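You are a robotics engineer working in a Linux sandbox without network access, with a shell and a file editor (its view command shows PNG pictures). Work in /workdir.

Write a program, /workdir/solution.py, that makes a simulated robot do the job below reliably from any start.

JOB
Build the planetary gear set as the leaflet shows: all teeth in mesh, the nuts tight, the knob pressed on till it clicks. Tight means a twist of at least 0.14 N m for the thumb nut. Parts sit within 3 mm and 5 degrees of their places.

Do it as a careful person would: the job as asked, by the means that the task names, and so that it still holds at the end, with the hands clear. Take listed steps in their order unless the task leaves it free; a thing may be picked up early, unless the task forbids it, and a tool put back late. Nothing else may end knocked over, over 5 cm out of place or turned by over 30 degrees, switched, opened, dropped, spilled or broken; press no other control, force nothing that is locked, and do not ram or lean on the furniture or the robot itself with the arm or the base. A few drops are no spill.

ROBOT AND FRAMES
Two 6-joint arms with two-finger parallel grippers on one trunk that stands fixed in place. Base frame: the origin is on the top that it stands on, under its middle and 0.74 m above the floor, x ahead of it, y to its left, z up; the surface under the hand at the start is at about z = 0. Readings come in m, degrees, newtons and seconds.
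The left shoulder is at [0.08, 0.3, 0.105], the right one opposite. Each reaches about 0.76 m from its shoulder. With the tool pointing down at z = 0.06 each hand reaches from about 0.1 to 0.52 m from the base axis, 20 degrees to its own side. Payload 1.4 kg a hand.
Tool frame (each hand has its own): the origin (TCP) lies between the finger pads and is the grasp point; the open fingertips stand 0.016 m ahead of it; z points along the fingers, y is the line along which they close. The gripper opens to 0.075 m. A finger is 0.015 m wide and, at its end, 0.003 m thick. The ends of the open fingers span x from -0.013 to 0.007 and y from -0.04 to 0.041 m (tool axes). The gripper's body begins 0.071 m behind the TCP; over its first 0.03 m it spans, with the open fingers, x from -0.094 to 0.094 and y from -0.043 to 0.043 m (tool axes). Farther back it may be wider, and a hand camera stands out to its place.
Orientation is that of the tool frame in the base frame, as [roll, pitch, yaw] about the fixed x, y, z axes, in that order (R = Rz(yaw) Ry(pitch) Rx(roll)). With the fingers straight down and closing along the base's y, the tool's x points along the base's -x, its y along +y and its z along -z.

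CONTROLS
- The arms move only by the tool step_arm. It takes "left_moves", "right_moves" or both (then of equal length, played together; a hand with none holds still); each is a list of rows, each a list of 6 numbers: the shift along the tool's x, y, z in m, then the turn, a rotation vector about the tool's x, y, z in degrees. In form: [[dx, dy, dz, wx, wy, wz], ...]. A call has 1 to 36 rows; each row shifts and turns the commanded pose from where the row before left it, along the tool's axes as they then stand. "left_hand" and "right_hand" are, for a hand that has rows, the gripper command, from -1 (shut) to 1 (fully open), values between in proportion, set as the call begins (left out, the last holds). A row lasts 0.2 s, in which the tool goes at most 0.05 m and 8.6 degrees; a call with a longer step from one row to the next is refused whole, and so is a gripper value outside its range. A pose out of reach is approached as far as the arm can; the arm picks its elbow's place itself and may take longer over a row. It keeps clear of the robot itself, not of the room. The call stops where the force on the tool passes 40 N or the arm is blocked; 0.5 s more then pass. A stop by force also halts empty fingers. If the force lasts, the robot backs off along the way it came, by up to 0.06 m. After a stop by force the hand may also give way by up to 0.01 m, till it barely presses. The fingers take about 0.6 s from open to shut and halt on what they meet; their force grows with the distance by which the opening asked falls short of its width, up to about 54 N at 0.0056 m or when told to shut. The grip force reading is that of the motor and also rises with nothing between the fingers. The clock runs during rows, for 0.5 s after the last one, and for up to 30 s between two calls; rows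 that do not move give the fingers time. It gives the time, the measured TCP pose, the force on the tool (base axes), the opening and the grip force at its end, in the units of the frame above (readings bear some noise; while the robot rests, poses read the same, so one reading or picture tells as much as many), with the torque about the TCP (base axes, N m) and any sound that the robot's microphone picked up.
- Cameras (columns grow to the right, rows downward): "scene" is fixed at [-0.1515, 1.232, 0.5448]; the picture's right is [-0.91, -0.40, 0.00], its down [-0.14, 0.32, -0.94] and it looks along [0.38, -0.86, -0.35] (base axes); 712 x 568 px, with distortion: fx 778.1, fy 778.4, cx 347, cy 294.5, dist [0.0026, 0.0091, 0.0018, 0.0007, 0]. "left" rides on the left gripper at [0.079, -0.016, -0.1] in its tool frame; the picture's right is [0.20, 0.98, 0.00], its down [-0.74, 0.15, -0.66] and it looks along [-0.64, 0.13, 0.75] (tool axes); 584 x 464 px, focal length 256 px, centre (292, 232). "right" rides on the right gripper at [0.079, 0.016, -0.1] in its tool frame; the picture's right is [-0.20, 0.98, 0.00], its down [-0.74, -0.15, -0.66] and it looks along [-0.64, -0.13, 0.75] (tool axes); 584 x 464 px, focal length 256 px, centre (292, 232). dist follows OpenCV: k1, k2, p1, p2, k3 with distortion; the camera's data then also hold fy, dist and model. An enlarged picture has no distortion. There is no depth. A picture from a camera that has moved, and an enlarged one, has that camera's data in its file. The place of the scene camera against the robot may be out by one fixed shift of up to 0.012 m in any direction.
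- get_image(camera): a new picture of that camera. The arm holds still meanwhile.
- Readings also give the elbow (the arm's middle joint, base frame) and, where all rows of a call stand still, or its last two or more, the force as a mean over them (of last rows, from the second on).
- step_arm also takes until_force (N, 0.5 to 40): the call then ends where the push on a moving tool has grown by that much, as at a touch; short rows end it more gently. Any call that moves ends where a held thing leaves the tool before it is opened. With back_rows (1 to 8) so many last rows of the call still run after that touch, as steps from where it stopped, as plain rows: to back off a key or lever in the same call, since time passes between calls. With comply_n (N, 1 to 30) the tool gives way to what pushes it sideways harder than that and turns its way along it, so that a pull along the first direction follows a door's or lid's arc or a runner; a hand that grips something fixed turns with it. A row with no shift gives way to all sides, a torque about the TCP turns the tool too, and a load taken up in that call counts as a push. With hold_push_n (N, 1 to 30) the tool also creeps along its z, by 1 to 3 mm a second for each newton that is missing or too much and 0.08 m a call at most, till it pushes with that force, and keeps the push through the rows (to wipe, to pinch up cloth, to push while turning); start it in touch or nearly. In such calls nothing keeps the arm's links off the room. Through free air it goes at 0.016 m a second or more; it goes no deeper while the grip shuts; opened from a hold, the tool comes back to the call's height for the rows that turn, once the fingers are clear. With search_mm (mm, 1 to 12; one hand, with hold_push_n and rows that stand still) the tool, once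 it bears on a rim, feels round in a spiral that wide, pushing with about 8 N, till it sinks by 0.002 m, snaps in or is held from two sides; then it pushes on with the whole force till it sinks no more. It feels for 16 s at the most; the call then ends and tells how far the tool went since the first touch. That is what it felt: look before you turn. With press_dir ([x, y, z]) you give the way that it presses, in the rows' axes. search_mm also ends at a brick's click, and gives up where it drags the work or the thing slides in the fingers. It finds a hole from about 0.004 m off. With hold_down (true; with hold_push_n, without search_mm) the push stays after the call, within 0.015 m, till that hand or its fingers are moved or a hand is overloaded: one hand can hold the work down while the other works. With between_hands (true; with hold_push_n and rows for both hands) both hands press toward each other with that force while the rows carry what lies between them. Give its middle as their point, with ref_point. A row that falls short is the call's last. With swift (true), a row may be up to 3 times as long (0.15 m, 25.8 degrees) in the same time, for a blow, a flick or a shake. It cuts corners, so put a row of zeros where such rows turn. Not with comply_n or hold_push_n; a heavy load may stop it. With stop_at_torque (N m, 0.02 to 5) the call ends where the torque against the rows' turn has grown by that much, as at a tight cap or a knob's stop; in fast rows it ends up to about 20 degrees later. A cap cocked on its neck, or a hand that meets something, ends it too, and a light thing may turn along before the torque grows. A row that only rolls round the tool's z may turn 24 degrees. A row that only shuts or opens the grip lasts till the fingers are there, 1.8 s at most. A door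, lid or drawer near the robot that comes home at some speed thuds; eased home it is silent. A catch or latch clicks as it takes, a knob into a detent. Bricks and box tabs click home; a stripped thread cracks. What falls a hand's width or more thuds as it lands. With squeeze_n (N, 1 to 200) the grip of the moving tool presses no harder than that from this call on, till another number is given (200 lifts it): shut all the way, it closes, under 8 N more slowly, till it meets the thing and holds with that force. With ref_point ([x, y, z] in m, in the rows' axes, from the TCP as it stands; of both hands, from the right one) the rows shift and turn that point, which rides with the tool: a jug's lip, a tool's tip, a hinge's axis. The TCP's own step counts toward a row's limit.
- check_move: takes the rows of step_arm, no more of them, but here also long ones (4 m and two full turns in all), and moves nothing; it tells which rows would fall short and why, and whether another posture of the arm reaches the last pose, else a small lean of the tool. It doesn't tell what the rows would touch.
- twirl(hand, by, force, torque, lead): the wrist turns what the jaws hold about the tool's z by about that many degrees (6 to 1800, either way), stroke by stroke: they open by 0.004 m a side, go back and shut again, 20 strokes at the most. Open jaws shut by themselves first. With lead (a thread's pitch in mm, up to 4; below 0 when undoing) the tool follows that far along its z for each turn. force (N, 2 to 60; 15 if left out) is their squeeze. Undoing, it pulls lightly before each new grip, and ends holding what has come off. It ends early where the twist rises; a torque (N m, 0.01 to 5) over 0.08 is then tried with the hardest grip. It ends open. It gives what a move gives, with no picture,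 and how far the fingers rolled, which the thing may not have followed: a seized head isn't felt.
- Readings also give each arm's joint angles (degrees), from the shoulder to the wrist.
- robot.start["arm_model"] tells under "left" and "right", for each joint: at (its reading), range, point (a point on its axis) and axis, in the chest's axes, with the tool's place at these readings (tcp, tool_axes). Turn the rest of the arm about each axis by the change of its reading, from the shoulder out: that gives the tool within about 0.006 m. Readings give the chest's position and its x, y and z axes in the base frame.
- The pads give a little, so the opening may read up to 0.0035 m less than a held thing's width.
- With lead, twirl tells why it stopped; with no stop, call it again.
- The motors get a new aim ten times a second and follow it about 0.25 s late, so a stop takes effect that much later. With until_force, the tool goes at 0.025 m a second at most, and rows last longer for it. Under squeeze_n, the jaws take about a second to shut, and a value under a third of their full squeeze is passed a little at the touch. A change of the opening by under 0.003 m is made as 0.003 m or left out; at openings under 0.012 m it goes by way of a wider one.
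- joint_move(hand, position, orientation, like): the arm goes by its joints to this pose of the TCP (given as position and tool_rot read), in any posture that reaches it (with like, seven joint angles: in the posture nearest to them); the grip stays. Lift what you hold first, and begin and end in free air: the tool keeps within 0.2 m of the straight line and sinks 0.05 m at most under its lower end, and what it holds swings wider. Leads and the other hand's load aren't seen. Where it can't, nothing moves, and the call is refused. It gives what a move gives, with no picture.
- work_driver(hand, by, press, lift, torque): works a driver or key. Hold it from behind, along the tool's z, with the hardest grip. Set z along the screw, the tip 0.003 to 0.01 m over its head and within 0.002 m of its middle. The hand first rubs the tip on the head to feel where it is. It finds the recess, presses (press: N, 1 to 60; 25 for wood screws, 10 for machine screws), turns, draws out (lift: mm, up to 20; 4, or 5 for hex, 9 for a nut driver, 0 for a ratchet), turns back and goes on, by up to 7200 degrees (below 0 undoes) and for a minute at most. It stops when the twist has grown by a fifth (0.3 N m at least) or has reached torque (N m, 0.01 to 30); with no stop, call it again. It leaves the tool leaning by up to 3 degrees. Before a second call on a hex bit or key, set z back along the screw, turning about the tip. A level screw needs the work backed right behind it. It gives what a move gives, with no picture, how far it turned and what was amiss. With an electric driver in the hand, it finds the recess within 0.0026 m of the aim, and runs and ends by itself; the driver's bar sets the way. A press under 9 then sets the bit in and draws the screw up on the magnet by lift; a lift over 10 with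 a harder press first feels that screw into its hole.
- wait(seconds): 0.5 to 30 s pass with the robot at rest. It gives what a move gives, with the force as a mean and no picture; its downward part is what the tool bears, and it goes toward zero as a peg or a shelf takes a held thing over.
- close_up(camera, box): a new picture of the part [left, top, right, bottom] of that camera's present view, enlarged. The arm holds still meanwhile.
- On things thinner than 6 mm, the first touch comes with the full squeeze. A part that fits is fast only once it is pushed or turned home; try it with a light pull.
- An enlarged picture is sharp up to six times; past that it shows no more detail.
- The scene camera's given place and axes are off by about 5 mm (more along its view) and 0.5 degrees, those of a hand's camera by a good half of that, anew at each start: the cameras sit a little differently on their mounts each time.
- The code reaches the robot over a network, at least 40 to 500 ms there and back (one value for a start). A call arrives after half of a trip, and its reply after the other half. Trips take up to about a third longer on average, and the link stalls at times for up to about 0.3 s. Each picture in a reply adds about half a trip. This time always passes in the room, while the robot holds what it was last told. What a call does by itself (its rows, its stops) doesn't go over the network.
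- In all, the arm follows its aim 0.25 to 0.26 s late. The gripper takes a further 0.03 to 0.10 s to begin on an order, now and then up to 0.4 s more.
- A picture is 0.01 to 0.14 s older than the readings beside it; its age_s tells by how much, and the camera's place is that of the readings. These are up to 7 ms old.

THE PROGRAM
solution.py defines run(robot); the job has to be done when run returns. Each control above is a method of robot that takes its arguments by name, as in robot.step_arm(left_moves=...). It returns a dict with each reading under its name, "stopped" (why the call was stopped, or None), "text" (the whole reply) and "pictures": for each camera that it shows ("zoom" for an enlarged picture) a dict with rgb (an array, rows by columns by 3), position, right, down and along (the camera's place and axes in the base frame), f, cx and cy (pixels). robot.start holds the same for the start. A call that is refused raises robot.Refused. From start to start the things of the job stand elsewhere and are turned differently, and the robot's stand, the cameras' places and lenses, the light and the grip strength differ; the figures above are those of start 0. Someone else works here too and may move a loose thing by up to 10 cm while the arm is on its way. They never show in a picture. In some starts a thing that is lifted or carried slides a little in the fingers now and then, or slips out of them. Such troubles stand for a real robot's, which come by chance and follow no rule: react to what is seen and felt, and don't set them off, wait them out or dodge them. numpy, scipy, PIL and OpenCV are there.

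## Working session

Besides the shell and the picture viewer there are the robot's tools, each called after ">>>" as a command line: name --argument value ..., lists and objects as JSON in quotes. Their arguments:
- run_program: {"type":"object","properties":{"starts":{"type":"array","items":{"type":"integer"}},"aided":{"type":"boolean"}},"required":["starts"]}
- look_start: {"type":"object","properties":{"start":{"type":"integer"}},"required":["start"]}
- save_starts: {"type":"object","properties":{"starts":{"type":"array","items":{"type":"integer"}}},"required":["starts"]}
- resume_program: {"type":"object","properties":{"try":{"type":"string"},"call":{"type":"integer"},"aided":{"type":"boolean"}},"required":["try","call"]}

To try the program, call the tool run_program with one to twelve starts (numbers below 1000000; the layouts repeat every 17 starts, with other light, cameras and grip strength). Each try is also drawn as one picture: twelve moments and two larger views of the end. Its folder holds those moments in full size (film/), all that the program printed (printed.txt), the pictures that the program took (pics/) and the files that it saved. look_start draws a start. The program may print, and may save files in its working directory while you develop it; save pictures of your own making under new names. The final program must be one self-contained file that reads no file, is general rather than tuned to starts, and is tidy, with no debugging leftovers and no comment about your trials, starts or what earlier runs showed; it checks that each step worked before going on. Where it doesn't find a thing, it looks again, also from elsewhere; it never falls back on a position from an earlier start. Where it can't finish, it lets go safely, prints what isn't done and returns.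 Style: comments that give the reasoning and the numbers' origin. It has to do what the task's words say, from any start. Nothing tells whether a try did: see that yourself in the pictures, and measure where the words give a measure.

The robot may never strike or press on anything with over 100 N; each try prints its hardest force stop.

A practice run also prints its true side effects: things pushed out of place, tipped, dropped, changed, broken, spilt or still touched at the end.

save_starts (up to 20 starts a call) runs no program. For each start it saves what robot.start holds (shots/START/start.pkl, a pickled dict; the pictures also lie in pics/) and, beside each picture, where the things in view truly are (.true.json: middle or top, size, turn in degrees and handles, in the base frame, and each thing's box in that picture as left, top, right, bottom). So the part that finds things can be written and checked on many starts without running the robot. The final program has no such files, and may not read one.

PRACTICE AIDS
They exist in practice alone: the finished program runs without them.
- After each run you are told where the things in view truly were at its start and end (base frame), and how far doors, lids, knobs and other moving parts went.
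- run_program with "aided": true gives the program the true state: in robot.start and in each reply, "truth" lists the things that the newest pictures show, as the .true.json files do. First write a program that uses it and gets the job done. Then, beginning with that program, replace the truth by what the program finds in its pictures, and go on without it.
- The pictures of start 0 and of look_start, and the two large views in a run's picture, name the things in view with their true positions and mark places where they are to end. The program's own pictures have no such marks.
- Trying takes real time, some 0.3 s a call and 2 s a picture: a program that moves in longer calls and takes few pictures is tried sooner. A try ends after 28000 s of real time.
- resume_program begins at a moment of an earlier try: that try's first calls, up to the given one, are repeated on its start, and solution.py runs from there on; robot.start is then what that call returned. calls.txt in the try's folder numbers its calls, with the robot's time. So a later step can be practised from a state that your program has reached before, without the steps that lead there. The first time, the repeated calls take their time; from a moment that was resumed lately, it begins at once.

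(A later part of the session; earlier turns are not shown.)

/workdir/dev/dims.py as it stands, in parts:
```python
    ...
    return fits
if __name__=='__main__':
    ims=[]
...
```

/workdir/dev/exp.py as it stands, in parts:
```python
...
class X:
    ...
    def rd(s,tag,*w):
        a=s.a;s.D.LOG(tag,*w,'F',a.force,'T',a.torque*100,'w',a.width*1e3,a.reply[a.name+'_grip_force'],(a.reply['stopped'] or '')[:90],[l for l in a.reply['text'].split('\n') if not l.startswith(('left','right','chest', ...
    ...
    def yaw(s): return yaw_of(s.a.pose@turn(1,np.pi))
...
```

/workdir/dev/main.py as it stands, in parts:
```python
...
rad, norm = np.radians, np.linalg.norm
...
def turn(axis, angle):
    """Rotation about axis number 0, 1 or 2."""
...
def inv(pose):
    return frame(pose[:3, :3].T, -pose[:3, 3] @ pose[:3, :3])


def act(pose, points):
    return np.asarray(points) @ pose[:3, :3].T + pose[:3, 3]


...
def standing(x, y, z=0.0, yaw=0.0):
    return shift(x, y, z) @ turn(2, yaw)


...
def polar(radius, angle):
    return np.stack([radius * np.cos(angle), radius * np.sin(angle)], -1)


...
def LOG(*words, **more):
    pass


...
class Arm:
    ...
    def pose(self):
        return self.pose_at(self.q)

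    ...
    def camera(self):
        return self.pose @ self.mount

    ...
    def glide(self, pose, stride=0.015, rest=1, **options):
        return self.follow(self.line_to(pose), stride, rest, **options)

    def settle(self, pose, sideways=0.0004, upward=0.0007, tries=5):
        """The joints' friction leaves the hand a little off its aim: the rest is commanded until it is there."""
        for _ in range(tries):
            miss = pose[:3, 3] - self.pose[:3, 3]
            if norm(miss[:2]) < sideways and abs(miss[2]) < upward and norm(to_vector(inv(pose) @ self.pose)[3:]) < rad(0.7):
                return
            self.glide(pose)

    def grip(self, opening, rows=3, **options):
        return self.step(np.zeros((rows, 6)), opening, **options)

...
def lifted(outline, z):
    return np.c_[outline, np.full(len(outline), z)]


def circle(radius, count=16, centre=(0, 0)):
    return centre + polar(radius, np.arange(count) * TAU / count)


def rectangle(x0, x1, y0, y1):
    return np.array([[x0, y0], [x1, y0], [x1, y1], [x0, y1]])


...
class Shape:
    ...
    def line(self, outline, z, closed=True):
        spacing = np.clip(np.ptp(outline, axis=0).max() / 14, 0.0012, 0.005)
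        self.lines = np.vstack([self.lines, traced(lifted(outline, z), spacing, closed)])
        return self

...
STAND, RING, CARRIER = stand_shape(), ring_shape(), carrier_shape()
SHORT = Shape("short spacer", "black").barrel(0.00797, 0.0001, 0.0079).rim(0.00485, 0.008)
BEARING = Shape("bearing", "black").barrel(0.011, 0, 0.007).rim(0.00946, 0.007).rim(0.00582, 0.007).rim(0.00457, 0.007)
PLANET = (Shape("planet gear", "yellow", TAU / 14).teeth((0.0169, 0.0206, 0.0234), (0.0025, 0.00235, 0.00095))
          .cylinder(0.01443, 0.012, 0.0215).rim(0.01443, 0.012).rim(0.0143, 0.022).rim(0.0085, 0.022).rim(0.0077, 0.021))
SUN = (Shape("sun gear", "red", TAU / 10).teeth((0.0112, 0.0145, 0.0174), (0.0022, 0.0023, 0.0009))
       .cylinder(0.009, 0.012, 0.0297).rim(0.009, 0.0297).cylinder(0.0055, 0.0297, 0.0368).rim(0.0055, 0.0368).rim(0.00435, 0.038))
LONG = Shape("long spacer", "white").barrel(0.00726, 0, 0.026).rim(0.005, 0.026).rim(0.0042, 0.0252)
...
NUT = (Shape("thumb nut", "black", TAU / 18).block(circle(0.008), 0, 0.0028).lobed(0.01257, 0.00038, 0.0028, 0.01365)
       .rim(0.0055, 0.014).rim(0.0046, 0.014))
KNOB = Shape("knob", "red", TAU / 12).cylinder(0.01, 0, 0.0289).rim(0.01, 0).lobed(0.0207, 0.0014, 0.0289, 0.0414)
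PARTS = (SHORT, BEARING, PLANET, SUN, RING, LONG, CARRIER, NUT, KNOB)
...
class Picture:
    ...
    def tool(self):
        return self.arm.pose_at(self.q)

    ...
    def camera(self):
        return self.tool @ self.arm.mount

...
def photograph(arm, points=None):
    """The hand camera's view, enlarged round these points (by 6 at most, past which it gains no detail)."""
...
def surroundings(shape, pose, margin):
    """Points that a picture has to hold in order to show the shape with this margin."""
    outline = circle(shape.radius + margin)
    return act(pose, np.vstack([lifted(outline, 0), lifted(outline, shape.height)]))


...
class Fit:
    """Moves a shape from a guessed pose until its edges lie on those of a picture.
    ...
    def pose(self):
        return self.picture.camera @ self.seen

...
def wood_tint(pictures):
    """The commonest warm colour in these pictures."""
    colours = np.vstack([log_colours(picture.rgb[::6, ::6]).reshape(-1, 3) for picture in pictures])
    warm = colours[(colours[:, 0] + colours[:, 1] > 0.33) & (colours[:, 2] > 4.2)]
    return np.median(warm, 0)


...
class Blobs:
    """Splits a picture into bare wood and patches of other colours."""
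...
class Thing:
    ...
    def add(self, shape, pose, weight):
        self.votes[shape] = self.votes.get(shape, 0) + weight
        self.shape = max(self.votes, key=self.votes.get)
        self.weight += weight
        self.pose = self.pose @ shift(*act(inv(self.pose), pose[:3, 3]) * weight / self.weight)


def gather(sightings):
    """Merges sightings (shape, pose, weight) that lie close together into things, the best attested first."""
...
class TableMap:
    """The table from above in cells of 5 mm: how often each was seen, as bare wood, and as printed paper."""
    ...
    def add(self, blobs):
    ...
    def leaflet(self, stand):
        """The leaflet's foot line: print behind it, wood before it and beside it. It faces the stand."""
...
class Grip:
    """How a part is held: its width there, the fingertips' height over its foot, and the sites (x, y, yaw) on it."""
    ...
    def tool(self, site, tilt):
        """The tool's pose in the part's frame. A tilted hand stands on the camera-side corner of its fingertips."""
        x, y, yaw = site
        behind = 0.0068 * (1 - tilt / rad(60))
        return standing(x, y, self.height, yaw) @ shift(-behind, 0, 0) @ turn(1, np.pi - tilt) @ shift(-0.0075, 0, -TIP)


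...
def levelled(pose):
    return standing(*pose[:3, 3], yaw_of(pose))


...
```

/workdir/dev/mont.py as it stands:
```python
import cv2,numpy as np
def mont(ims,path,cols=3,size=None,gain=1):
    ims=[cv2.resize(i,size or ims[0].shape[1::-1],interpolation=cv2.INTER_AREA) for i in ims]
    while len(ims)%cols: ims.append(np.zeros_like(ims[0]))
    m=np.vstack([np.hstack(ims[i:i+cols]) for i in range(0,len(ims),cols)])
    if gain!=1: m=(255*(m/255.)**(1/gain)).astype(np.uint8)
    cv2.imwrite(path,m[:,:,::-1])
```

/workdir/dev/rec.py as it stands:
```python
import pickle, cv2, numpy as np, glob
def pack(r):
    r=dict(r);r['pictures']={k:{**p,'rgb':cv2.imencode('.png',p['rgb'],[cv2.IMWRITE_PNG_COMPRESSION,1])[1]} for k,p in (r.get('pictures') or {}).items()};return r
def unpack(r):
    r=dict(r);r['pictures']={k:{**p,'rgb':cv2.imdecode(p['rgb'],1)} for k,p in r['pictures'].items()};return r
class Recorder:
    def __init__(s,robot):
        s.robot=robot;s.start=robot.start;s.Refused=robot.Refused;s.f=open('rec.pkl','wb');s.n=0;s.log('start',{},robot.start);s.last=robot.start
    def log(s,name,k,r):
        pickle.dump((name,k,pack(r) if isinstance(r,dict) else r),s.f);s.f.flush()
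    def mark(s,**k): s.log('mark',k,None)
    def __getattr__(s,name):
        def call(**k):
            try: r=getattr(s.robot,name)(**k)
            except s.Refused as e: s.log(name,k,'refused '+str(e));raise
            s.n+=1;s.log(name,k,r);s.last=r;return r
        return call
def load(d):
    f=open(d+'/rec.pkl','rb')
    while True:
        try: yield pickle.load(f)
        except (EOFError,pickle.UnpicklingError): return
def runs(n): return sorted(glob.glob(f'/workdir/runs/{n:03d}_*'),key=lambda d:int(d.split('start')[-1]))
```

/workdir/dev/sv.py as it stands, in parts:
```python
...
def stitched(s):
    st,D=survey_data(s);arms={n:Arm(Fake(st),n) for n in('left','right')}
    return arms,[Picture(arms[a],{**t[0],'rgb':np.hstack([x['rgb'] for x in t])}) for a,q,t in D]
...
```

```bash
cd /workdir/runs; cut -c1-230 $(ls -d 022_*)/log.txt | head -100
```

```text
586 nut [ 0.1 35.5 64.8] -4.21 [('gear ', [0.373, 0.196, 0.038], 177.0, 0), ('thumb', [0.371, 0.16, 0.071], 144.0, 0)] q0.77 n214 #1
587 shut F [-0.5  0.2 -0.2] T [ 3. 16. -3.] w 25.2 55.7  []
588 stroke 93 F [ 0.8 -0.2 -0.3] T [ -4.  -5. -12.] w 25.2 55.6 stopped in row 14 (left hand): the torque grew by the amount asked; the commanded pose is  []
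589 nut [-0.3 35.1 65.1] 2.76 [('gear ', [0.373, 0.196, 0.038], 177.0, 0), ('thumb', [0.371, 0.16, 0.071], 51.0, 0)] q0.58 n216 #2
590 step 96.2 1.8 [-0.5  0.   0.1] F [ 0.3 -0.   1.1] T [ 7.  4. 19.] w 25.2 55.6  []
591 nut [-0.1 35.4 64.8] -0.25 [('gear ', [0.373, 0.196, 0.038], 177.0, 0), ('thumb', [0.371, 0.16, 0.071], 48.0, 0)] q0.53 n217 #3
592 step 101 0.305 [-0.5  0.1  0.1] F [-1.8  0.3  0.5] T [  9. -10.  23.] w 25.2 56.1  []
593 nut [ 0.1 35.4 64.7] -4.5 [('gear ', [0.373, 0.196, 0.038], 177.0, 0), ('thumb', [0.371, 0.16, 0.071], 43.0, 0)] q0.57 n216 #4
594 step 106 0.203 [-0.7 -0.   0. ] F [0.1 0.2 0.2] T [16.  1. 25.] w 25.2 56.1  []
595 nut [-0.2 35.3 65. ] -9.09 [('gear ', [0.373, 0.196, 0.038], 177.0, 0), ('thumb', [0.371, 0.16, 0.071], 39.0, 0)] q0.53 n216 #5
596 step 107 3.4 [-0.6 -0.2  0.1] F [ 0.3 -0.1  0.8] T [-10. -18.  70.] w 25.2 56.2  []
597 nut [-0.3 35.6 64.6] 9.36 [('gear ', [0.373, 0.196, 0.038], 177.0, 0), ('thumb', [0.371, 0.16, 0.071], 37.0, 0)] q0.56 n214 #6
598 step 112 0.403 [ 0.2 -0.4  0.1] F [-2.2  0.1  0.1] T [27. 20. 78.] w 25.2 56.1  []
599 nut [-0.2 35.5 64.8] 9.31 [('gear ', [0.373, 0.196, 0.038], 177.0, 0), ('thumb', [0.371, 0.16, 0.071], 37.0, 0)] q0.55 n215 #7
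600 step 118 -0.896 [-0.9  0.1  0.2] F [ 0.5 -1.1  0.9] T [24.  9. 63.] w 24.4 56.2  []
601 nut [-0.2 35.6 64.5] 9.12 [('gear ', [0.373, 0.196, 0.038], 177.0, 0), ('thumb', [0.371, 0.16, 0.071], 37.0, 0)] q0.61 n204 #8
602 step 123 -0.694 [ 0.2 -0.4  0.1] F [ 1.6 -1.4  1.3] T [ 6.  2. 54.] w 24.1 55.5  []
603 nut [-0.2 35.4 64.9] 9.26 [('gear ', [0.373, 0.196, 0.038], 177.0, 0), ('thumb', [0.371, 0.16, 0.071], 37.0, 0)] q0.59 n195 #9
604 step 126 2.9 [ 0.2 -0.6  0.1] F [ 1.1 -1.8  1.4] T [28. 21. 97.] w 24.4 56.3  []
605 nut [-0.2 35.3 64.8] 9.25 [('gear ', [0.373, 0.196, 0.038], 177.0, 0), ('thumb', [0.371, 0.16, 0.071], 37.0, 0)] q0.64 n205 #10
606 open F [0.5 0.  0.3] T [1. 3. 4.] w 40.3 0.1  []
607 nut [-0.5 35.  64.6] 9.72 [('gear ', [0.373, 0.196, 0.038], 177.0, 0), ('thumb', [0.371, 0.16, 0.071], 37.0, 0)] q0.59 n217 #11
609 stand [ 0.7 -1.2  1.4  6.4 -3.6 12.7] q0.71 n234 #12
611 sight knob [-1.5 -0.6  0.6] z 0.62 q0.87 n156 #13
613 sight knob [ 0.  -0.   0.2] z 0.821 q0.82 n169 #14
615 at grasp [ 0.1 -0.1 -0.9] [ 0.5 -0.1  0.6]
616 closed 42.2 56.3 [ 0.5  0.4 -0.2] [-0.1 -0.5 -0.1]
617 lift None 42.2
618 held knob [-0.2  0.7 -0.3] [-0.7 -0.2 -0.1] q0.83 n163 #15
621 stand [-0.  -0.5 -0.3  2.4 -4.4  2.6] q0.85 n232 #16
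622 held knob [ 0.2 -0.  -0.1] [ 0.   0.1 -0. ] q0.81 n162 #17
627 above 67 at [-0.4 -0.2 66. ] F [1.9 0.  0.2] [ 0.1  0.3 -0.2] 42.2 
628 knob [-0.1 -0.2 62.4] 0.249 F [ 0.6 -0.5  0.2] T [ 1. -2. -1.] w 42.2 56.7  []
629 knob [-0.4  0.4 61.6] 0.276 F [ 2.2 -0.4  4.5] T [-3.  4. -2.] w 42.2 55.7  []
630 knob [-0.6  0.  61. ] 0.592 F [ 0.2 -0.2  5.5] T [-2.  2.  1.] w 42.2 55.9  []
631 held knob [ 0.  -0.1 -0. ] [ 0.1 -0.  -0. ] q0.82 n163 #18
631 [([0.373, 0.197, 0.084], [0.062, 0.105])]
632 knob [-0.7 -0.5 60.3] 0.59 F [-0.9 -0.1  8.5] T [-1. -7.  0.] w 42.2 55.6  []
633 knob [-0.5 -0.5 59.9] 0.42 F [-1.4  0.2 10. ] T [ 4. -9. -1.] w 42.2 55.4  []
634 knob [-0.8 -0.7 59.2] 0.634 F [ 1.1 -1.1 15.6] T [ 8. -3. -3.] w 42.2 55.9  []
635 held knob [-0.  -0.1 -0. ] [ 0.2 -0.1 -0. ] q0.80 n163 #19
635 [([0.373, 0.197, 0.084], [0.062, 0.105])]
636 knob [-0.7 -0.7 59.1] 0.171 F [-1.7  0.  16.1] T [10. -8.  1.] w 42.2 55.7  []
637 knob [-0.7 -0.5 58.7] 0.664 F [ 0.4 -0.6 20.1] T [11. -6.  1.] w 42.2 55.5  []
638 knob [-0.8 -0.2 58.1] 0.167 F [-1.5 -0.2 22.4] T [ 12. -11.   0.] w 42.2 55.8  []
639 held knob [-0.1 -0.1 -0. ] [ 0.1 -0.2 -0. ] q0.81 n163 #20
639 [([0.373, 0.197, 0.084], [0.062, 0.105])]
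640 knob [ 0.5 -1.  56.4] 0.144 F [ 0.3 -1.3 26. ] T [ 12. -10.  -2.] w 42.2 55.1  []
641 knob [ 0.9 -1.1 55.6] 0.144 F [-0.4 -0.9 28. ] T [ 16. -12.   3.] w 42.2 55.3  []
642 knob [ 1.1 -1.4 52.7] 0.489 F [-1.5 -0.5 28.4] T [ 20. -15.   4.] w 42.2 55  []
643 held knob [-0.1 -0.  -0.1] [ 0.  -0.2 -0.1] q0.80 n162 #21
643 [([0.373, 0.197, 0.083], [0.062, 0.105])]
644 knob [ 0.8 -1.2 52.3] 0.0551 F [-0.9 -0.9 32. ] T [ 16. -12.   0.] w 42.2 55.2  []
645 knob [ 0.6 -1.2 51.4] 0.0548 F [-2.  -0.1 34.3] T [ 19. -18.  -1.] w 42.2 55.1  []
646 knob [ 0.5 -1.1 51.2] 0.196 F [-1.2 -1.1 37.7] T [ 20. -14.   1.] w 42.2 55.1  []
647 held knob [-0.1 -0.  -0.1] [ 0.  -0.2 -0.1] q0.79 n162 #22
647 [([0.373, 0.198, 0.083], [0.062, 0.105])]
648 knob [ 3.6 -3.3 60.9] 0.916 F [ 0.2 -0.7  6.8] T [-2. 10.  0.] w 42.2 55.1 stopped in row 4 (left hand): the force on the tool passed its limit at 40 N (the readings ['stops so far: 1, the hardest at 40 N']
648 t: 988.9
left_position: [0.3682, 0.1936, 0.1056]
left_tool_rot: [179.0, 1.2, 133.2]
left_force: [0.2, -0.7, 6.8]
left_wrist_torque: [-0.02, 0.1, 0.0]
left_grip_width: 0.0422
left_grip_force: 55.1
left_joint angles: [22.4, 19.2, 0.0, 86.2, 73.0, 90.4, -24.3]
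left_elbow: [0.159, 0.259, 0.3539]
right_position: [0.0572, -0.4751, 0.2344]
right_tool_rot: [-179.5, 28.1, 90.2]
right_force: [0.1, 0.7, 0.2]
right_wrist_torque: [0.0, -0.03, 0.0]
right_grip_width: 0.0751
right_grip_force: 0.0
right_joint angles: [-90.7, -30.3, 0.0, 102.0, 80.2, 90.1, -0.7]
right_elbow: [0.0612, -0.1871, 0.3331]
left joints allow a turn about the tool's z of: [90.0, -150.0]
chest position: [0.0001, -0.0001, 0.1049]
chest axes: [[1.0, -0.0001, 0.0001], [0.0001, 1.0, 0.0], [-0.0001, 0.0, 1.0]]
stops so far: 1, the hardest at 40 N
stopped in row 4 (left hand): the force on the tool passed its limit at 40 N (the readings are from after the stop); the commanded pose is now the measured one
649 held knob [-0.3 -0.1  0. ] [ 0.1 -0.5 -0. ] q0.75 n162 #23
650 eased 0 at [ 0.2 -2.  64.3] F [-2.7  0.9 -1.4] [0.2 0.3 0.3] 42.2 
653 placed [ 0.2 -0.1  0.8  1.8 -2.6 -7.3] q0.82 n155 #24
653 [([0.373, 0.196, 0.074], [0.053, 0.095])]
```

```bash
cd /workdir/dev; cat > ../solution.py <<'E'
import sys; sys.path.insert(0,'/workdir/dev')
from exp import *
def run(robot):
    x=X(robot,'/workdir/runs/019_start7/state497.pkl',653);a=x.a;b=x.b;D=x.D
    knob=b.stand@standing(0,0,.053,0)
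    def look():
        pic=photograph(a,surroundings(KNOB,knob,.008))
        f=max([Fit(pic,KNOB,knob@turn(2,k*KNOB.period/4),(.002,.002,.002,.01,.01,.2),search=.003) for k in range(4)],key=lambda f:f.quality)
        D.LOG('knob',(inv(b.stand)@f.pose)[:3,3]*1e3,[(t['centre'],t['foot_top_z'],t['tilt'],t['yaw']) for t in D.robot.last['truth'] if 'knob' in t['name']],fit=f);return levelled(f.pose)
    knob=look();y=x.yaw()
    at=lambda z:standing(*knob[:2,3],z,y)@Grip(0,.0415).tool((0,0,0),0)
    h=lambda:(a.pose@inv(at(0)))[2,3]
    a.settle(at(knob[2,3]+.006),.001,.002);a.grip(0);look()
    for i in range(20):
        a.glide(at(h()-.006),.003,2);x.rd('press',(a.pose[:3,3]-at(0)[:3,3])*1e3)
        if i%3==2: look()
        if a.reply['stopped'] or 'lick' in a.reply['text']: D.LOG(a.reply['text'][-400:],list(a.reply));break
        if a.force[2]>34: break
    look()
    for i in range(3): a.glide(at(max(h()+.004+.0015*a.force[2],knob[2,3]+.006)),.01,2);x.rd('up',(a.pose[:3,3]-at(0)[:3,3])*1e3)
    a.grip(.05);a.settle(at(knob[2,3]+.006),.001,.002);look()
E
```

```text
(no output)
```

>>> resume_program --try "runs/022_start7" --call 653 --aided true

```text
start 7: the program ran to its end; ended at 1029 s after 22 calls; force stops 1, the hardest at 40 N; side effects: none; picture: runs/023_start7/film.png
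truly, at the start (base frame, m): gear stand middle [0.372, 0.195, 0.038], turned 176.0 degrees; sealed bearing middle [0.188, 0.299, 0.004], turned 151.0 degrees; planet gear middle [0.385, 0.343, 0.011], turned -97.0 degrees; sun gear middle [0.423, 0.595, 0.019], turned -83.0 degrees; long spacer middle [0.281, 0.048, 0.013], turned 82.0 degrees; short spacer middle [0.151, 0.169, 0.004], turned -89.0 degrees; sealed bearing middle [0.213, 0.423, 0.004], turned -107.0 degrees; ring gear middle [0.408, -0.209, 0.009], turned 14.0 degrees; planet gear middle [0.128, 0.454, 0.011], turned -156.0 degrees; short spacer middle [0.312, 0.538, 0.004], turned 98.0 degrees; sealed bearing middle [0.437, 0.479, 0.004], turned 30.0 degrees; planet gear middle [0.268, 0.335, 0.011], turned 108.0 degrees; long spacer middle [0.487, -0.038, 0.013], turned -114.0 degrees; carrier plate middle [0.354, 0.025, 0.004], turned -97.0 degrees; thumb nut middle [0.225, 0.164, 0.007], turned 73.0 degrees; thumb nut middle [0.231, 0.226, 0.007], turned 65.0 degrees
truly, at the end (base frame, m): gear stand middle [0.373, 0.196, 0.038], turned 177.0 degrees; planet gear middle [0.343, 0.215, 0.033], turned -135.0 degrees; sun gear middle [0.373, 0.196, 0.041], turned 164.0 degrees; long spacer middle [0.405, 0.212, 0.042], turned 112.0 degrees; ring gear middle [0.374, 0.196, 0.031], turned 43.0 degrees; planet gear middle [0.371, 0.16, 0.033], turned 123.0 degrees; long spacer middle [0.371, 0.16, 0.042], turned -67.0 degrees; planet gear middle [0.405, 0.212, 0.033], turned 70.0 degrees; long spacer middle [0.343, 0.215, 0.042], turned -101.0 degrees; carrier plate middle [0.38, 0.2, 0.059], turned -63.0 degrees; thumb nut middle [0.225, 0.164, 0.007], turned 73.0 degrees; thumb nut middle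 [0.371, 0.16, 0.071], turned 37.0 degrees; hand knob middle [0.373, 0.196, 0.073], turned 102.0 degrees; leaflet middle [0.632, 0.127, 0.133], turned -91.0 degrees
```

```bash
cd /workdir/runs; cut -c1-230 $(ls -d 023_*)/log.txt | head -70
```

```text
654 knob [ 0.5 -1.4 53.7] [([0.373, 0.196, 0.074], [0.053, 0.095], 0, 102.0)] q0.78 n165 #1
657 knob [ 0.4 -2.1 53.9] [([0.373, 0.196, 0.074], [0.053, 0.095], 0, 102.0)] q0.82 n144 #2
658 press [ 0.  -0.6 56.4] F [ 1.6 -0.8  0.9] T [-2.  3.  3.] w 0 35.5  ['stops so far: 1, the hardest at 40 N']
659 press [ 0.4  0.2 55.1] F [ 2.2 -0.7  3.8] T [-1.  7. -1.] w 0 35.4  ['stops so far: 1, the hardest at 40 N']
660 press [-0.1  1.  54.5] F [ 1.7 -0.8  7.8] T [ 3. 10. -1.] w 0 35.8  ['stops so far: 1, the hardest at 40 N']
661 knob [ 0.5 -2.3 52.7] [([0.372, 0.197, 0.074], [0.053, 0.096], 1, 102.0)] q0.81 n144 #3
662 press [ 0.3  1.  53.2] F [ 1.1 -0.8 14.2] T [ 1. 12. -1.] w 0 35.6  ['stops so far: 1, the hardest at 40 N']
663 press [ 0.4  1.3 51.8] F [ 0.5 -1.  20.2] T [ 4. 11. -1.] w 0 35.3  ['stops so far: 1, the hardest at 40 N']
664 press [-0.2  1.  48.9] F [-0.4 -0.9 26.6] T [ 8.  9. -1.] w 0 34.8  ['heard: snap', 'stops so far: 1, the hardest at 40 N']
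665 knob [ 1.9 -3.7 52. ] [([0.373, 0.197, 0.073], [0.052, 0.095], 1, 102.0)] q0.31 n143 #4
666 press [-0.2  1.1 44.8] F [ 0.2 -1.7 31.9] T [10. 13. -1.] w 0 34.9  ['stops so far: 1, the hardest at 40 N']
667 press [ 0.2  0.8 43.9] F [-1.  -1.3 38. ] T [10. 13. -3.] w 0 35  ['stops so far: 1, the hardest at 40 N']
668 knob [ 0.3 -2.6 54.5] [([0.373, 0.197, 0.073], [0.051, 0.095], 1, 102.0)] q0.33 n141 #5
669 up [ 2.2 -0.6 52.1] F [-1.5  0.1 11.6] T [6. 0. 3.] w 0 35.5  ['stops so far: 1, the hardest at 40 N']
670 up [ 3.2 -3.6 72.7] F [-2.   0.7 -1.4] T [-1.  0.  1.] w 0 35.2  ['stops so far: 1, the hardest at 40 N']
671 up [-0.2  0.1 97.9] F [ 2.1 -0.6  0.6] T [-1.  1. -1.] w 0 35.3  ['stops so far: 1, the hardest at 40 N']
675 knob [ 0.4 -1.7 52.6] [([0.373, 0.196, 0.073], [0.052, 0.094], 0, 102.0)] q0.79 n169 #6
```

```bash
cd /workdir/dev; cat mktruth.py | head -30; python - <<'E'
import pickle,numpy as np
T=pickle.load(open('truth.pkl','rb'))
print(type(T),list(T)[:3]); k=list(T)[0]; print(T[k][:2] if isinstance(T[k],list) else T[k])
from rec import *
for name,k,r in load('/workdir/runs/023_start7'):
    if isinstance(r,dict) and 'snap' in r['text']: print([x for x in r if not x.startswith(('left_','right_'))], r.get('heard'))
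E
```

```text
from rec import *
import collections
out={}
for d in runs(12)+runs(13):
    s=int(d.split('start')[-1]);T={}
    for n,k,r in load(d):
        if isinstance(r,dict) and r.get('truth'):
            tr=r['truth'];tr=tr['things'] if isinstance(tr,dict) else tr
            for t in tr: T[(t['name'],round(t['centre'][0],2),round(t['centre'][1],2))]=t
    out[s]=list(T.values());c=collections.Counter(t['name'] for t in out[s])
    want={'gear stand':1,'short spacer':3,'sealed bearing':3,'planet gear':3,'sun gear':1,'ring gear':1,'long spacer':3,'carrier plate':1,'thumb nut':3,'hand knob':1}
    print(s,{k:c[k] for k in want if c[k]!=want[k]},[(t['name'],t['centre'][:2]) for t in out[s] if t['name'] not in want])
    print('    far:',[(t['name'][:5],t['centre'][:2],round(r,2)) for t in out[s] if t['name'] in want for r in [min(np.hypot(t['centre'][0]-.06,t['centre'][1]-y) for y in(.3,-.3))] if r>0.55 or r<0.13])
pickle.dump(out,open('truth.pkl','wb'))
<class 'dict'> [0, 1, 2]
[{'name': 'gear stand', 'centre': [0.32, 0.087, 0.038], 'size': [0.156, 0.156, 0.076], 'yaw': -87.0, 'tilt': 0, 'foot_top_z': [0.0, 0.076]}, {'name': 'short spacer', 'centre': [0.435, 0.359, 0.004], 'size': [0.016, 0.015, 0.008], 'yaw': -168.0, 'tilt': 0, 'foot_top_z': [0.0, 0.008]}]
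['stopped', 'text', 't', "left joints allow a turn about the tool's z of", 'chest position', 'chest axes', 'heard', 'stops so far', 'truth', 'pictures'] snap
```

```bash
cd /workdir/dev; cat > lay.py <<'E'
import pickle,numpy as np,cv2
from main import *
T=pickle.load(open('truth.pkl','rb'))
W={'gear stand':STAND,'short spacer':SHORT,'sealed bearing':BEARING,'planet gear':PLANET,'sun gear':SUN,'ring gear':RING,'long spacer':LONG,'carrier plate':CARRIER,'thumb nut':NUT,'hand knob':KNOB}
COL={STAND:(200,200,200),SHORT:(0,0,0),BEARING:(90,90,255),PLANET:(230,200,0),SUN:(255,0,0),RING:(0,160,160),LONG:(255,255,255),CARRIER:(120,120,120),NUT:(120,0,120),KNOB:(255,100,100)}
if __name__=='__main__':
  ims=[]
  for s in range(17):
    im=np.full((260,520,3),(190,160,110),np.uint8);P=lambda p:(int(260-p[1]*270),int(240-p[0]*270))
    st=[t for t in T[s] if t['name']=='gear stand'][0]['centre'];B=np.array([[.06,.3],[.06,-.3]]);d=norm(B-st[:2],axis=1);bi=d.argmin()
    for b in B:
        cv2.circle(im,P(b),13,(40,40,40),-1)
        for r in(.46,.68): cv2.circle(im,P(b),int(r*270),(170,140,90),1)
    far=[]
    for t in T[s]:
        if t['name'] in W:
            sh=W[t['name']];cv2.circle(im,P(t['centre']),max(2,int((.08 if sh is STAND else sh.radius)*270)),COL[sh],2 if sh is RING else -1)
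            r=norm(B-t['centre'][:2],axis=1)
            if r[bi]>.5: far.append('%s %.2f/%.2f'%(t['name'][:4],r[bi],r[1-bi]))
        elif t['name']=='leaflet':
            c=np.array(t['centre'][:2]);u=polar(.2,rad(t['yaw']));cv2.line(im,P(c-u),P(c+u),(255,255,255),3)
    cv2.putText(im,str(s),(5,25),0,.8,(0,0,0),2);ims.append(im);print(s,len([t for t in T[s] if t['name'] in W]),'LR'[bi],d.round(2),'; '.join(far))
  ims.append(ims[0]*0);cv2.imwrite('a.png',np.vstack([np.hstack(ims[i:i+3]) for i in range(0,18,3)])[:,:,::-1])
E
python lay.py
```

```text
0 19 L [0.34 0.47] ring 0.68/0.31; thum 0.54/0.45; long 0.52/0.25
1 16 R [0.73 0.4 ] ring 0.77/1.03; long 0.64/0.96
2 16 R [0.78 0.39] ring 0.59/0.97; carr 0.60/1.08
3 17 R [0.78 0.31] ring 0.51/1.02; seal 0.55/0.53
4 18 R [0.55 0.29] ring 0.64/0.91; shor 0.51/0.22; plan 0.53/0.11
5 17 R [0.67 0.36] ring 0.73/1.05; seal 0.52/0.77; carr 0.67/1.10; thum 0.66/0.92
6 18 R [0.68 0.32] ring 0.61/0.95
7 18 L [0.33 0.59] ring 0.62/0.36; long 0.54/0.50
8 16 R [0.76 0.35] ring 0.67/0.99; carr 0.57/1.03
9 17 R [0.73 0.17] ring 0.71/1.02; carr 0.57/0.99; thum 0.53/0.89
10 17 R [0.69 0.29] long 0.61/1.01; ring 0.62/0.94
11 18 L [0.28 0.53] ring 0.58/0.35
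12 16 R [0.69 0.37] long 0.51/0.96; ring 0.69/0.98; carr 0.68/1.07
13 16 R [0.74 0.39] ring 0.75/1.02; seal 0.50/0.46; long 0.54/0.75; carr 0.67/1.07
14 19 L [0.32 0.44] ring 0.71/0.46; long 0.54/0.49; long 0.56/0.39; carr 0.54/0.15; thum 0.64/0.22
15 18 R [0.62 0.29] ring 0.60/0.93; long 0.52/0.79
16 17 L [0.34 0.43] shor 0.54/0.48; ring 0.72/0.46; carr 0.57/0.23
```

View /workdir/dev/a.png

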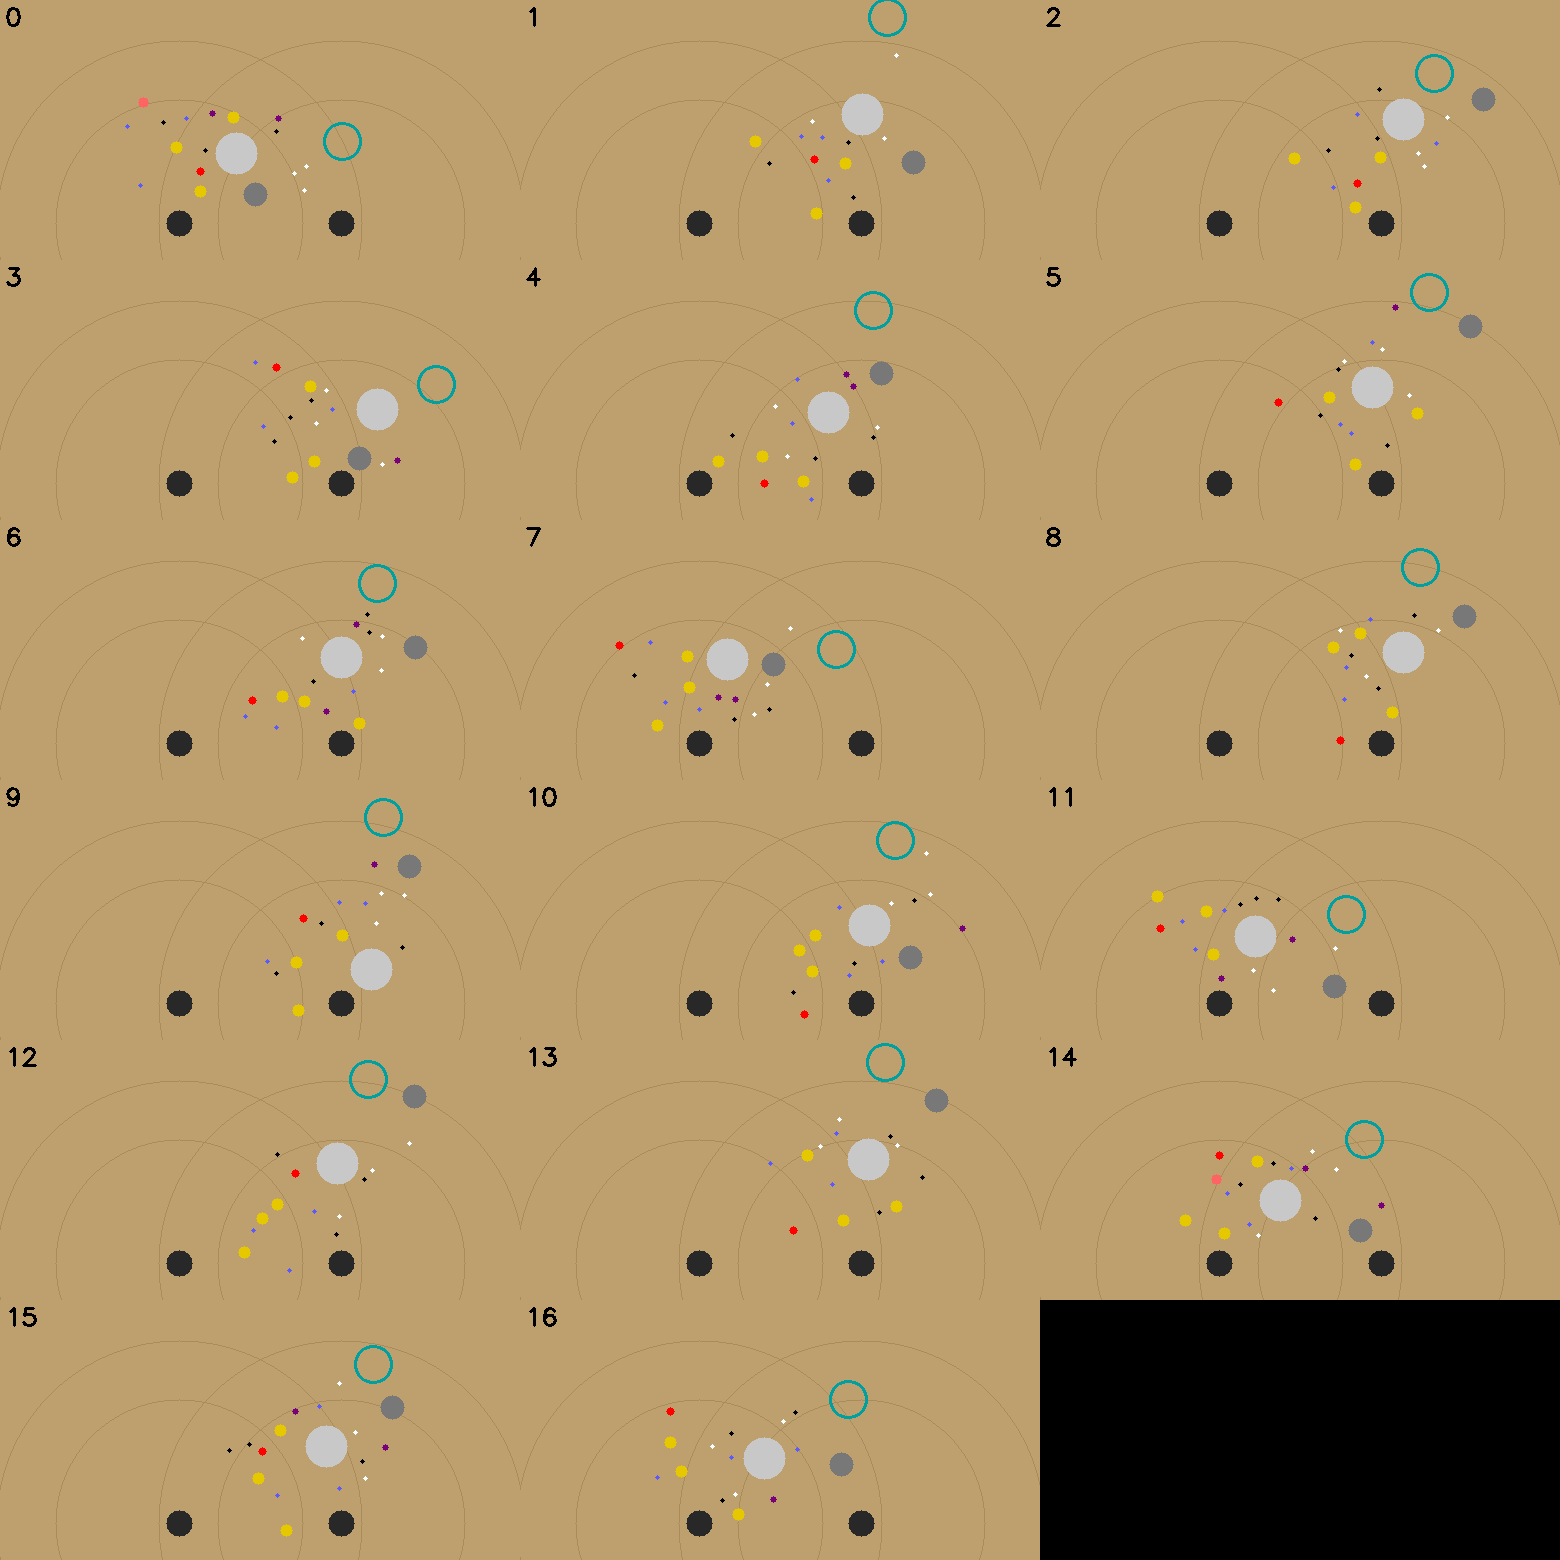

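```bash
cd /workdir/dev; cat evalsv.py sv.py | head -80
```

```text
from sv import *
import time,sys
ims=[];TR=pickle.load(open('truth.pkl','rb'));cal=pickle.load(open('cal.pkl','rb'));crops=[]
NM={'short spacer':SHORT,'sealed bearing':BEARING,'planet gear':PLANET,'sun gear':SUN,'ring gear':RING,'long spacer':LONG,'carrier plate':CARRIER,'thumb nut':NUT,'hand knob':KNOB,'gear stand':STAND}
for s in [int(a) for a in sys.argv[1:]] or range(17):
    arms,P=stitched(s);tint={n:wood_tint([p for p in P if p.arm.name==n]) for n in arms}
    for n,a in arms.items(): a.offset,a.skew=cal[s][n]
    M=TableMap();S=[]
    for p in P:
        B=Blobs(p,tint[p.arm.name]);M.add(B)
        S+=[(sh,pose,o**4*min(1,(0.45/norm(pose[:3,3]-p.camera[:3,3]))**4)) for sh,pose,o in B.things() if norm(pose[:2,3]-p.arm.base)<(0.85 if p.arm.offset.any() else .4)]
    T=gather(S);tr=[t for t in TR[s] if t['name']=='gear stand'][0];L=M.leaflet(np.array(tr['centre'][:2]))
    o=[]
    for sh in PARTS:
        n=3 if sh in(SHORT,BEARING,PLANET,LONG,NUT) else 1;C=[t for t in T if t.shape is sh]
        tt=[np.array(t['centre'][:2]) for t in TR[s] if NM[t['name']] is sh]
        miss=[x for x in tt if min([norm(x-c.place) for c in C[:n]]+[9])>0.045]
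        if miss or len(C)<n or len(C)>n and C[n].weight>0.25*C[n-1].weight or C[n-1].weight<0.15: o.append('%s %s miss%d'%(sh.name[:5],[round(float(c.weight),2) for c in C],len(miss)))
        for x in miss if sh is LONG else []:
            for p in sorted(P,key=lambda p:norm(p.camera[:2,3]-x)):
                u=p.project(np.r_[x,.01])
                if p.contains(u,50) and u[1]<360 and len(crops)<48:
                    B=Blobs(p,tint[p.arm.name]);u=u.astype(int);sl=np.s_[u[1]-48:u[1]+48,u[0]-48:u[0]+48];im=cv2.resize(p.rgb[sl],None,fx=2,fy=2)
                    cv2.drawContours(im,cv2.findContours(cv2.resize(B.other[sl],None,fx=2,fy=2),cv2.RETR_LIST,1)[0],-1,(0,255,0),1);cv2.putText(im,str(s),(5,20),0,.6,(0,0,255),2);crops.append(im)
    print(s,None if L is None else (L[:2,3].round(2).tolist(),round(np.degrees(yaw_of(L)))),'; '.join(o))
if crops: mont(crops,'a.png',10)
from rec import *
from main import *
from mont import mont
class Fake:
    def __init__(s,start): s.start=start
def survey_data(s):
    d=[x for x in runs(12)+runs(13) if x.endswith('start%d'%s)][0];out=[];tiles=[]
    for n,k,r in load(d):
        if n=='start': start=unpack(r)
        if n=='mark': m=k;tiles=[]
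        if n=='close_up':
            tiles.append(unpack(r)['pictures']['zoom'])
            if len(tiles)==2: out.append((m['arm'],m['q'],tiles))
    return start,out
def pictures(s):
    st,D=survey_data(s);arms={n:Arm(Fake(st),n) for n in('left','right')};P=[]
    for a,q,t in D:
        for x in t: P.append(Picture(arms[a],x))
    return arms,P
def stitched(s):
    st,D=survey_data(s);arms={n:Arm(Fake(st),n) for n in('left','right')}
    return arms,[Picture(arms[a],{**t[0],'rgb':np.hstack([x['rgb'] for x in t])}) for a,q,t in D]
def draw(fit,scale=1,im=None):
    p=fit.picture;im=cv2.resize(p.rgb,None,fx=scale,fy=scale,interpolation=cv2.INTER_CUBIC) if im is None else im
    if fit.count:
      for u,w in zip(p.pixels(act(fit.seen,fit.points)),fit.support):
        cv2.circle(im,tuple(np.round(((u+.5)*scale-.5)*16).astype(int).tolist()),16,(0,255,0) if w>0.5 else (255,0,255),-1,cv2.LINE_AA,4)
    return im
np.set_printoptions(precision=3,suppress=True,linewidth=170)
```

```bash
cd /workdir/dev; cat > mklay.py <<'E'
from sv import *
from lay import W,COL
TR=pickle.load(open('truth.pkl','rb'));cal=pickle.load(open('cal.pkl','rb'));out={};ims=[]
for s in range(17):
    arms,P=stitched(s);tint={n:wood_tint([p for p in P if p.arm.name==n]) for n in arms}
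    for n,a in arms.items(): a.offset,a.skew=cal[s][n]
    M=TableMap();S=[]
    for p in P:
        B=Blobs(p,tint[p.arm.name]);M.add(B)
        S+=[(sh,pose,o**4*min(1,(0.45/norm(pose[:3,3]-p.camera[:3,3]))**4)) for sh,pose,o in B.things() if norm(pose[:2,3]-p.arm.base)<(0.85 if p.arm.offset.any() else .4)]
    T=gather(S);tr=[t for t in TR[s] if t['name']=='gear stand'][0];st=np.array(tr['centre'][:2]);L=M.leaflet(st)
    things=[(W[t['name']].name,standing(*t['centre'][:2],0,rad(t['yaw']))) for t in TR[s] if t['name'] in W and t is not tr]
    for sh in PARTS:
        n=3 if sh in(SHORT,BEARING,PLANET,LONG,NUT) else 1
        for t in T:
            if t.shape is sh and sum(a==sh.name for a,_ in things)<n and min(norm(p[:2,3]-t.place) for a,p in things if a==sh.name or 1)>.03 and norm(t.place-st)<.62: things.append((sh.name,t.pose))
    out[s]=dict(stand=standing(*st,0,rad(tr['yaw'])),leaflet=L,things=things,table=M.layers)
    Bs=np.array([[.06,.3],[.06,-.3]]);bi=norm(Bs-st,axis=1).argmin()
    print(s,len(things),[(a[:4],norm(Bs-p[:2,3],axis=1)[[bi,1-bi]].round(2).tolist()) for a,p in things if a in('thumb nut','knob') and (norm(Bs[bi]-p[:2,3])>.5 or norm(Bs[bi]-p[:2,3])<.15)])
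    w=M.layers[...,1]/(M.layers[...,0]+1e-3);im=cv2.resize((np.dstack([w*190,w*160,w*110])).astype(np.uint8)[::-1,::-1],None,fx=1.3,fy=1.3)[60:320];Pp=lambda p:(int((1-p[1])*260),int((1.1-p[0])*260)-60)
    im=np.ascontiguousarray(im)
    for b in Bs:
        cv2.circle(im,Pp(b),13,(40,40,40),-1)
        for r in(.46,.68): cv2.circle(im,Pp(b),int(r*260),(170,140,90),1)
    for a,p in things:
        sh=[x for x in PARTS if x.name==a][0];cv2.circle(im,Pp(p[:2,3]),max(3,int(sh.radius*260)),COL[sh],2 if sh is RING else -1)
    cv2.circle(im,Pp(st),20,(200,200,200),-1)
    if L is not None: cv2.polylines(im,[np.array([Pp(x) for x in act(L,lifted(rectangle(0,.2,-.215,.215),0))])],True,(255,255,255),1)
    cv2.putText(im,str(s),(5,25),0,.8,(255,255,0),2);ims.append(im)
pickle.dump(out,open('layouts.pkl','wb'))
ims.append(ims[0]*0);cv2.imwrite('a.png',np.vstack([np.hstack(ims[i:i+3]) for i in range(0,18,3)])[:,:,::-1])
E
time python mklay.py
```

```text
0 19 [('thum', [0.54, 0.45])]
1 19 [('thum', [0.54, 0.84]), ('thum', [0.53, 0.75])]
2 19 [('thum', [0.51, 0.99]), ('thum', [0.52, 0.82]), ('thum', [0.76, 1.16]), ('knob', [0.09, 0.66])]
3 19 []
4 19 [('thum', [0.11, 0.57])]
5 19 [('thum', [0.66, 0.92])]
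6 19 [('thum', [0.13, 0.56])]
7 19 []
8 19 [('thum', [0.57, 0.8]), ('thum', [0.52, 0.86]), ('thum', [0.57, 0.86])]
9 19 [('thum', [0.53, 0.89])]
10 19 []
11 19 [('thum', [0.09, 0.6])]
12 19 [('thum', [0.52, 0.75])]
13 19 [('thum', [0.51, 0.9]), ('thum', [0.51, 0.95]), ('thum', [0.62, 0.96])]
14 19 [('thum', [0.64, 0.22])]
15 19 []
16 19 []
real	1m42.411s
user	1m42.619s
sys	0m1.214s
```

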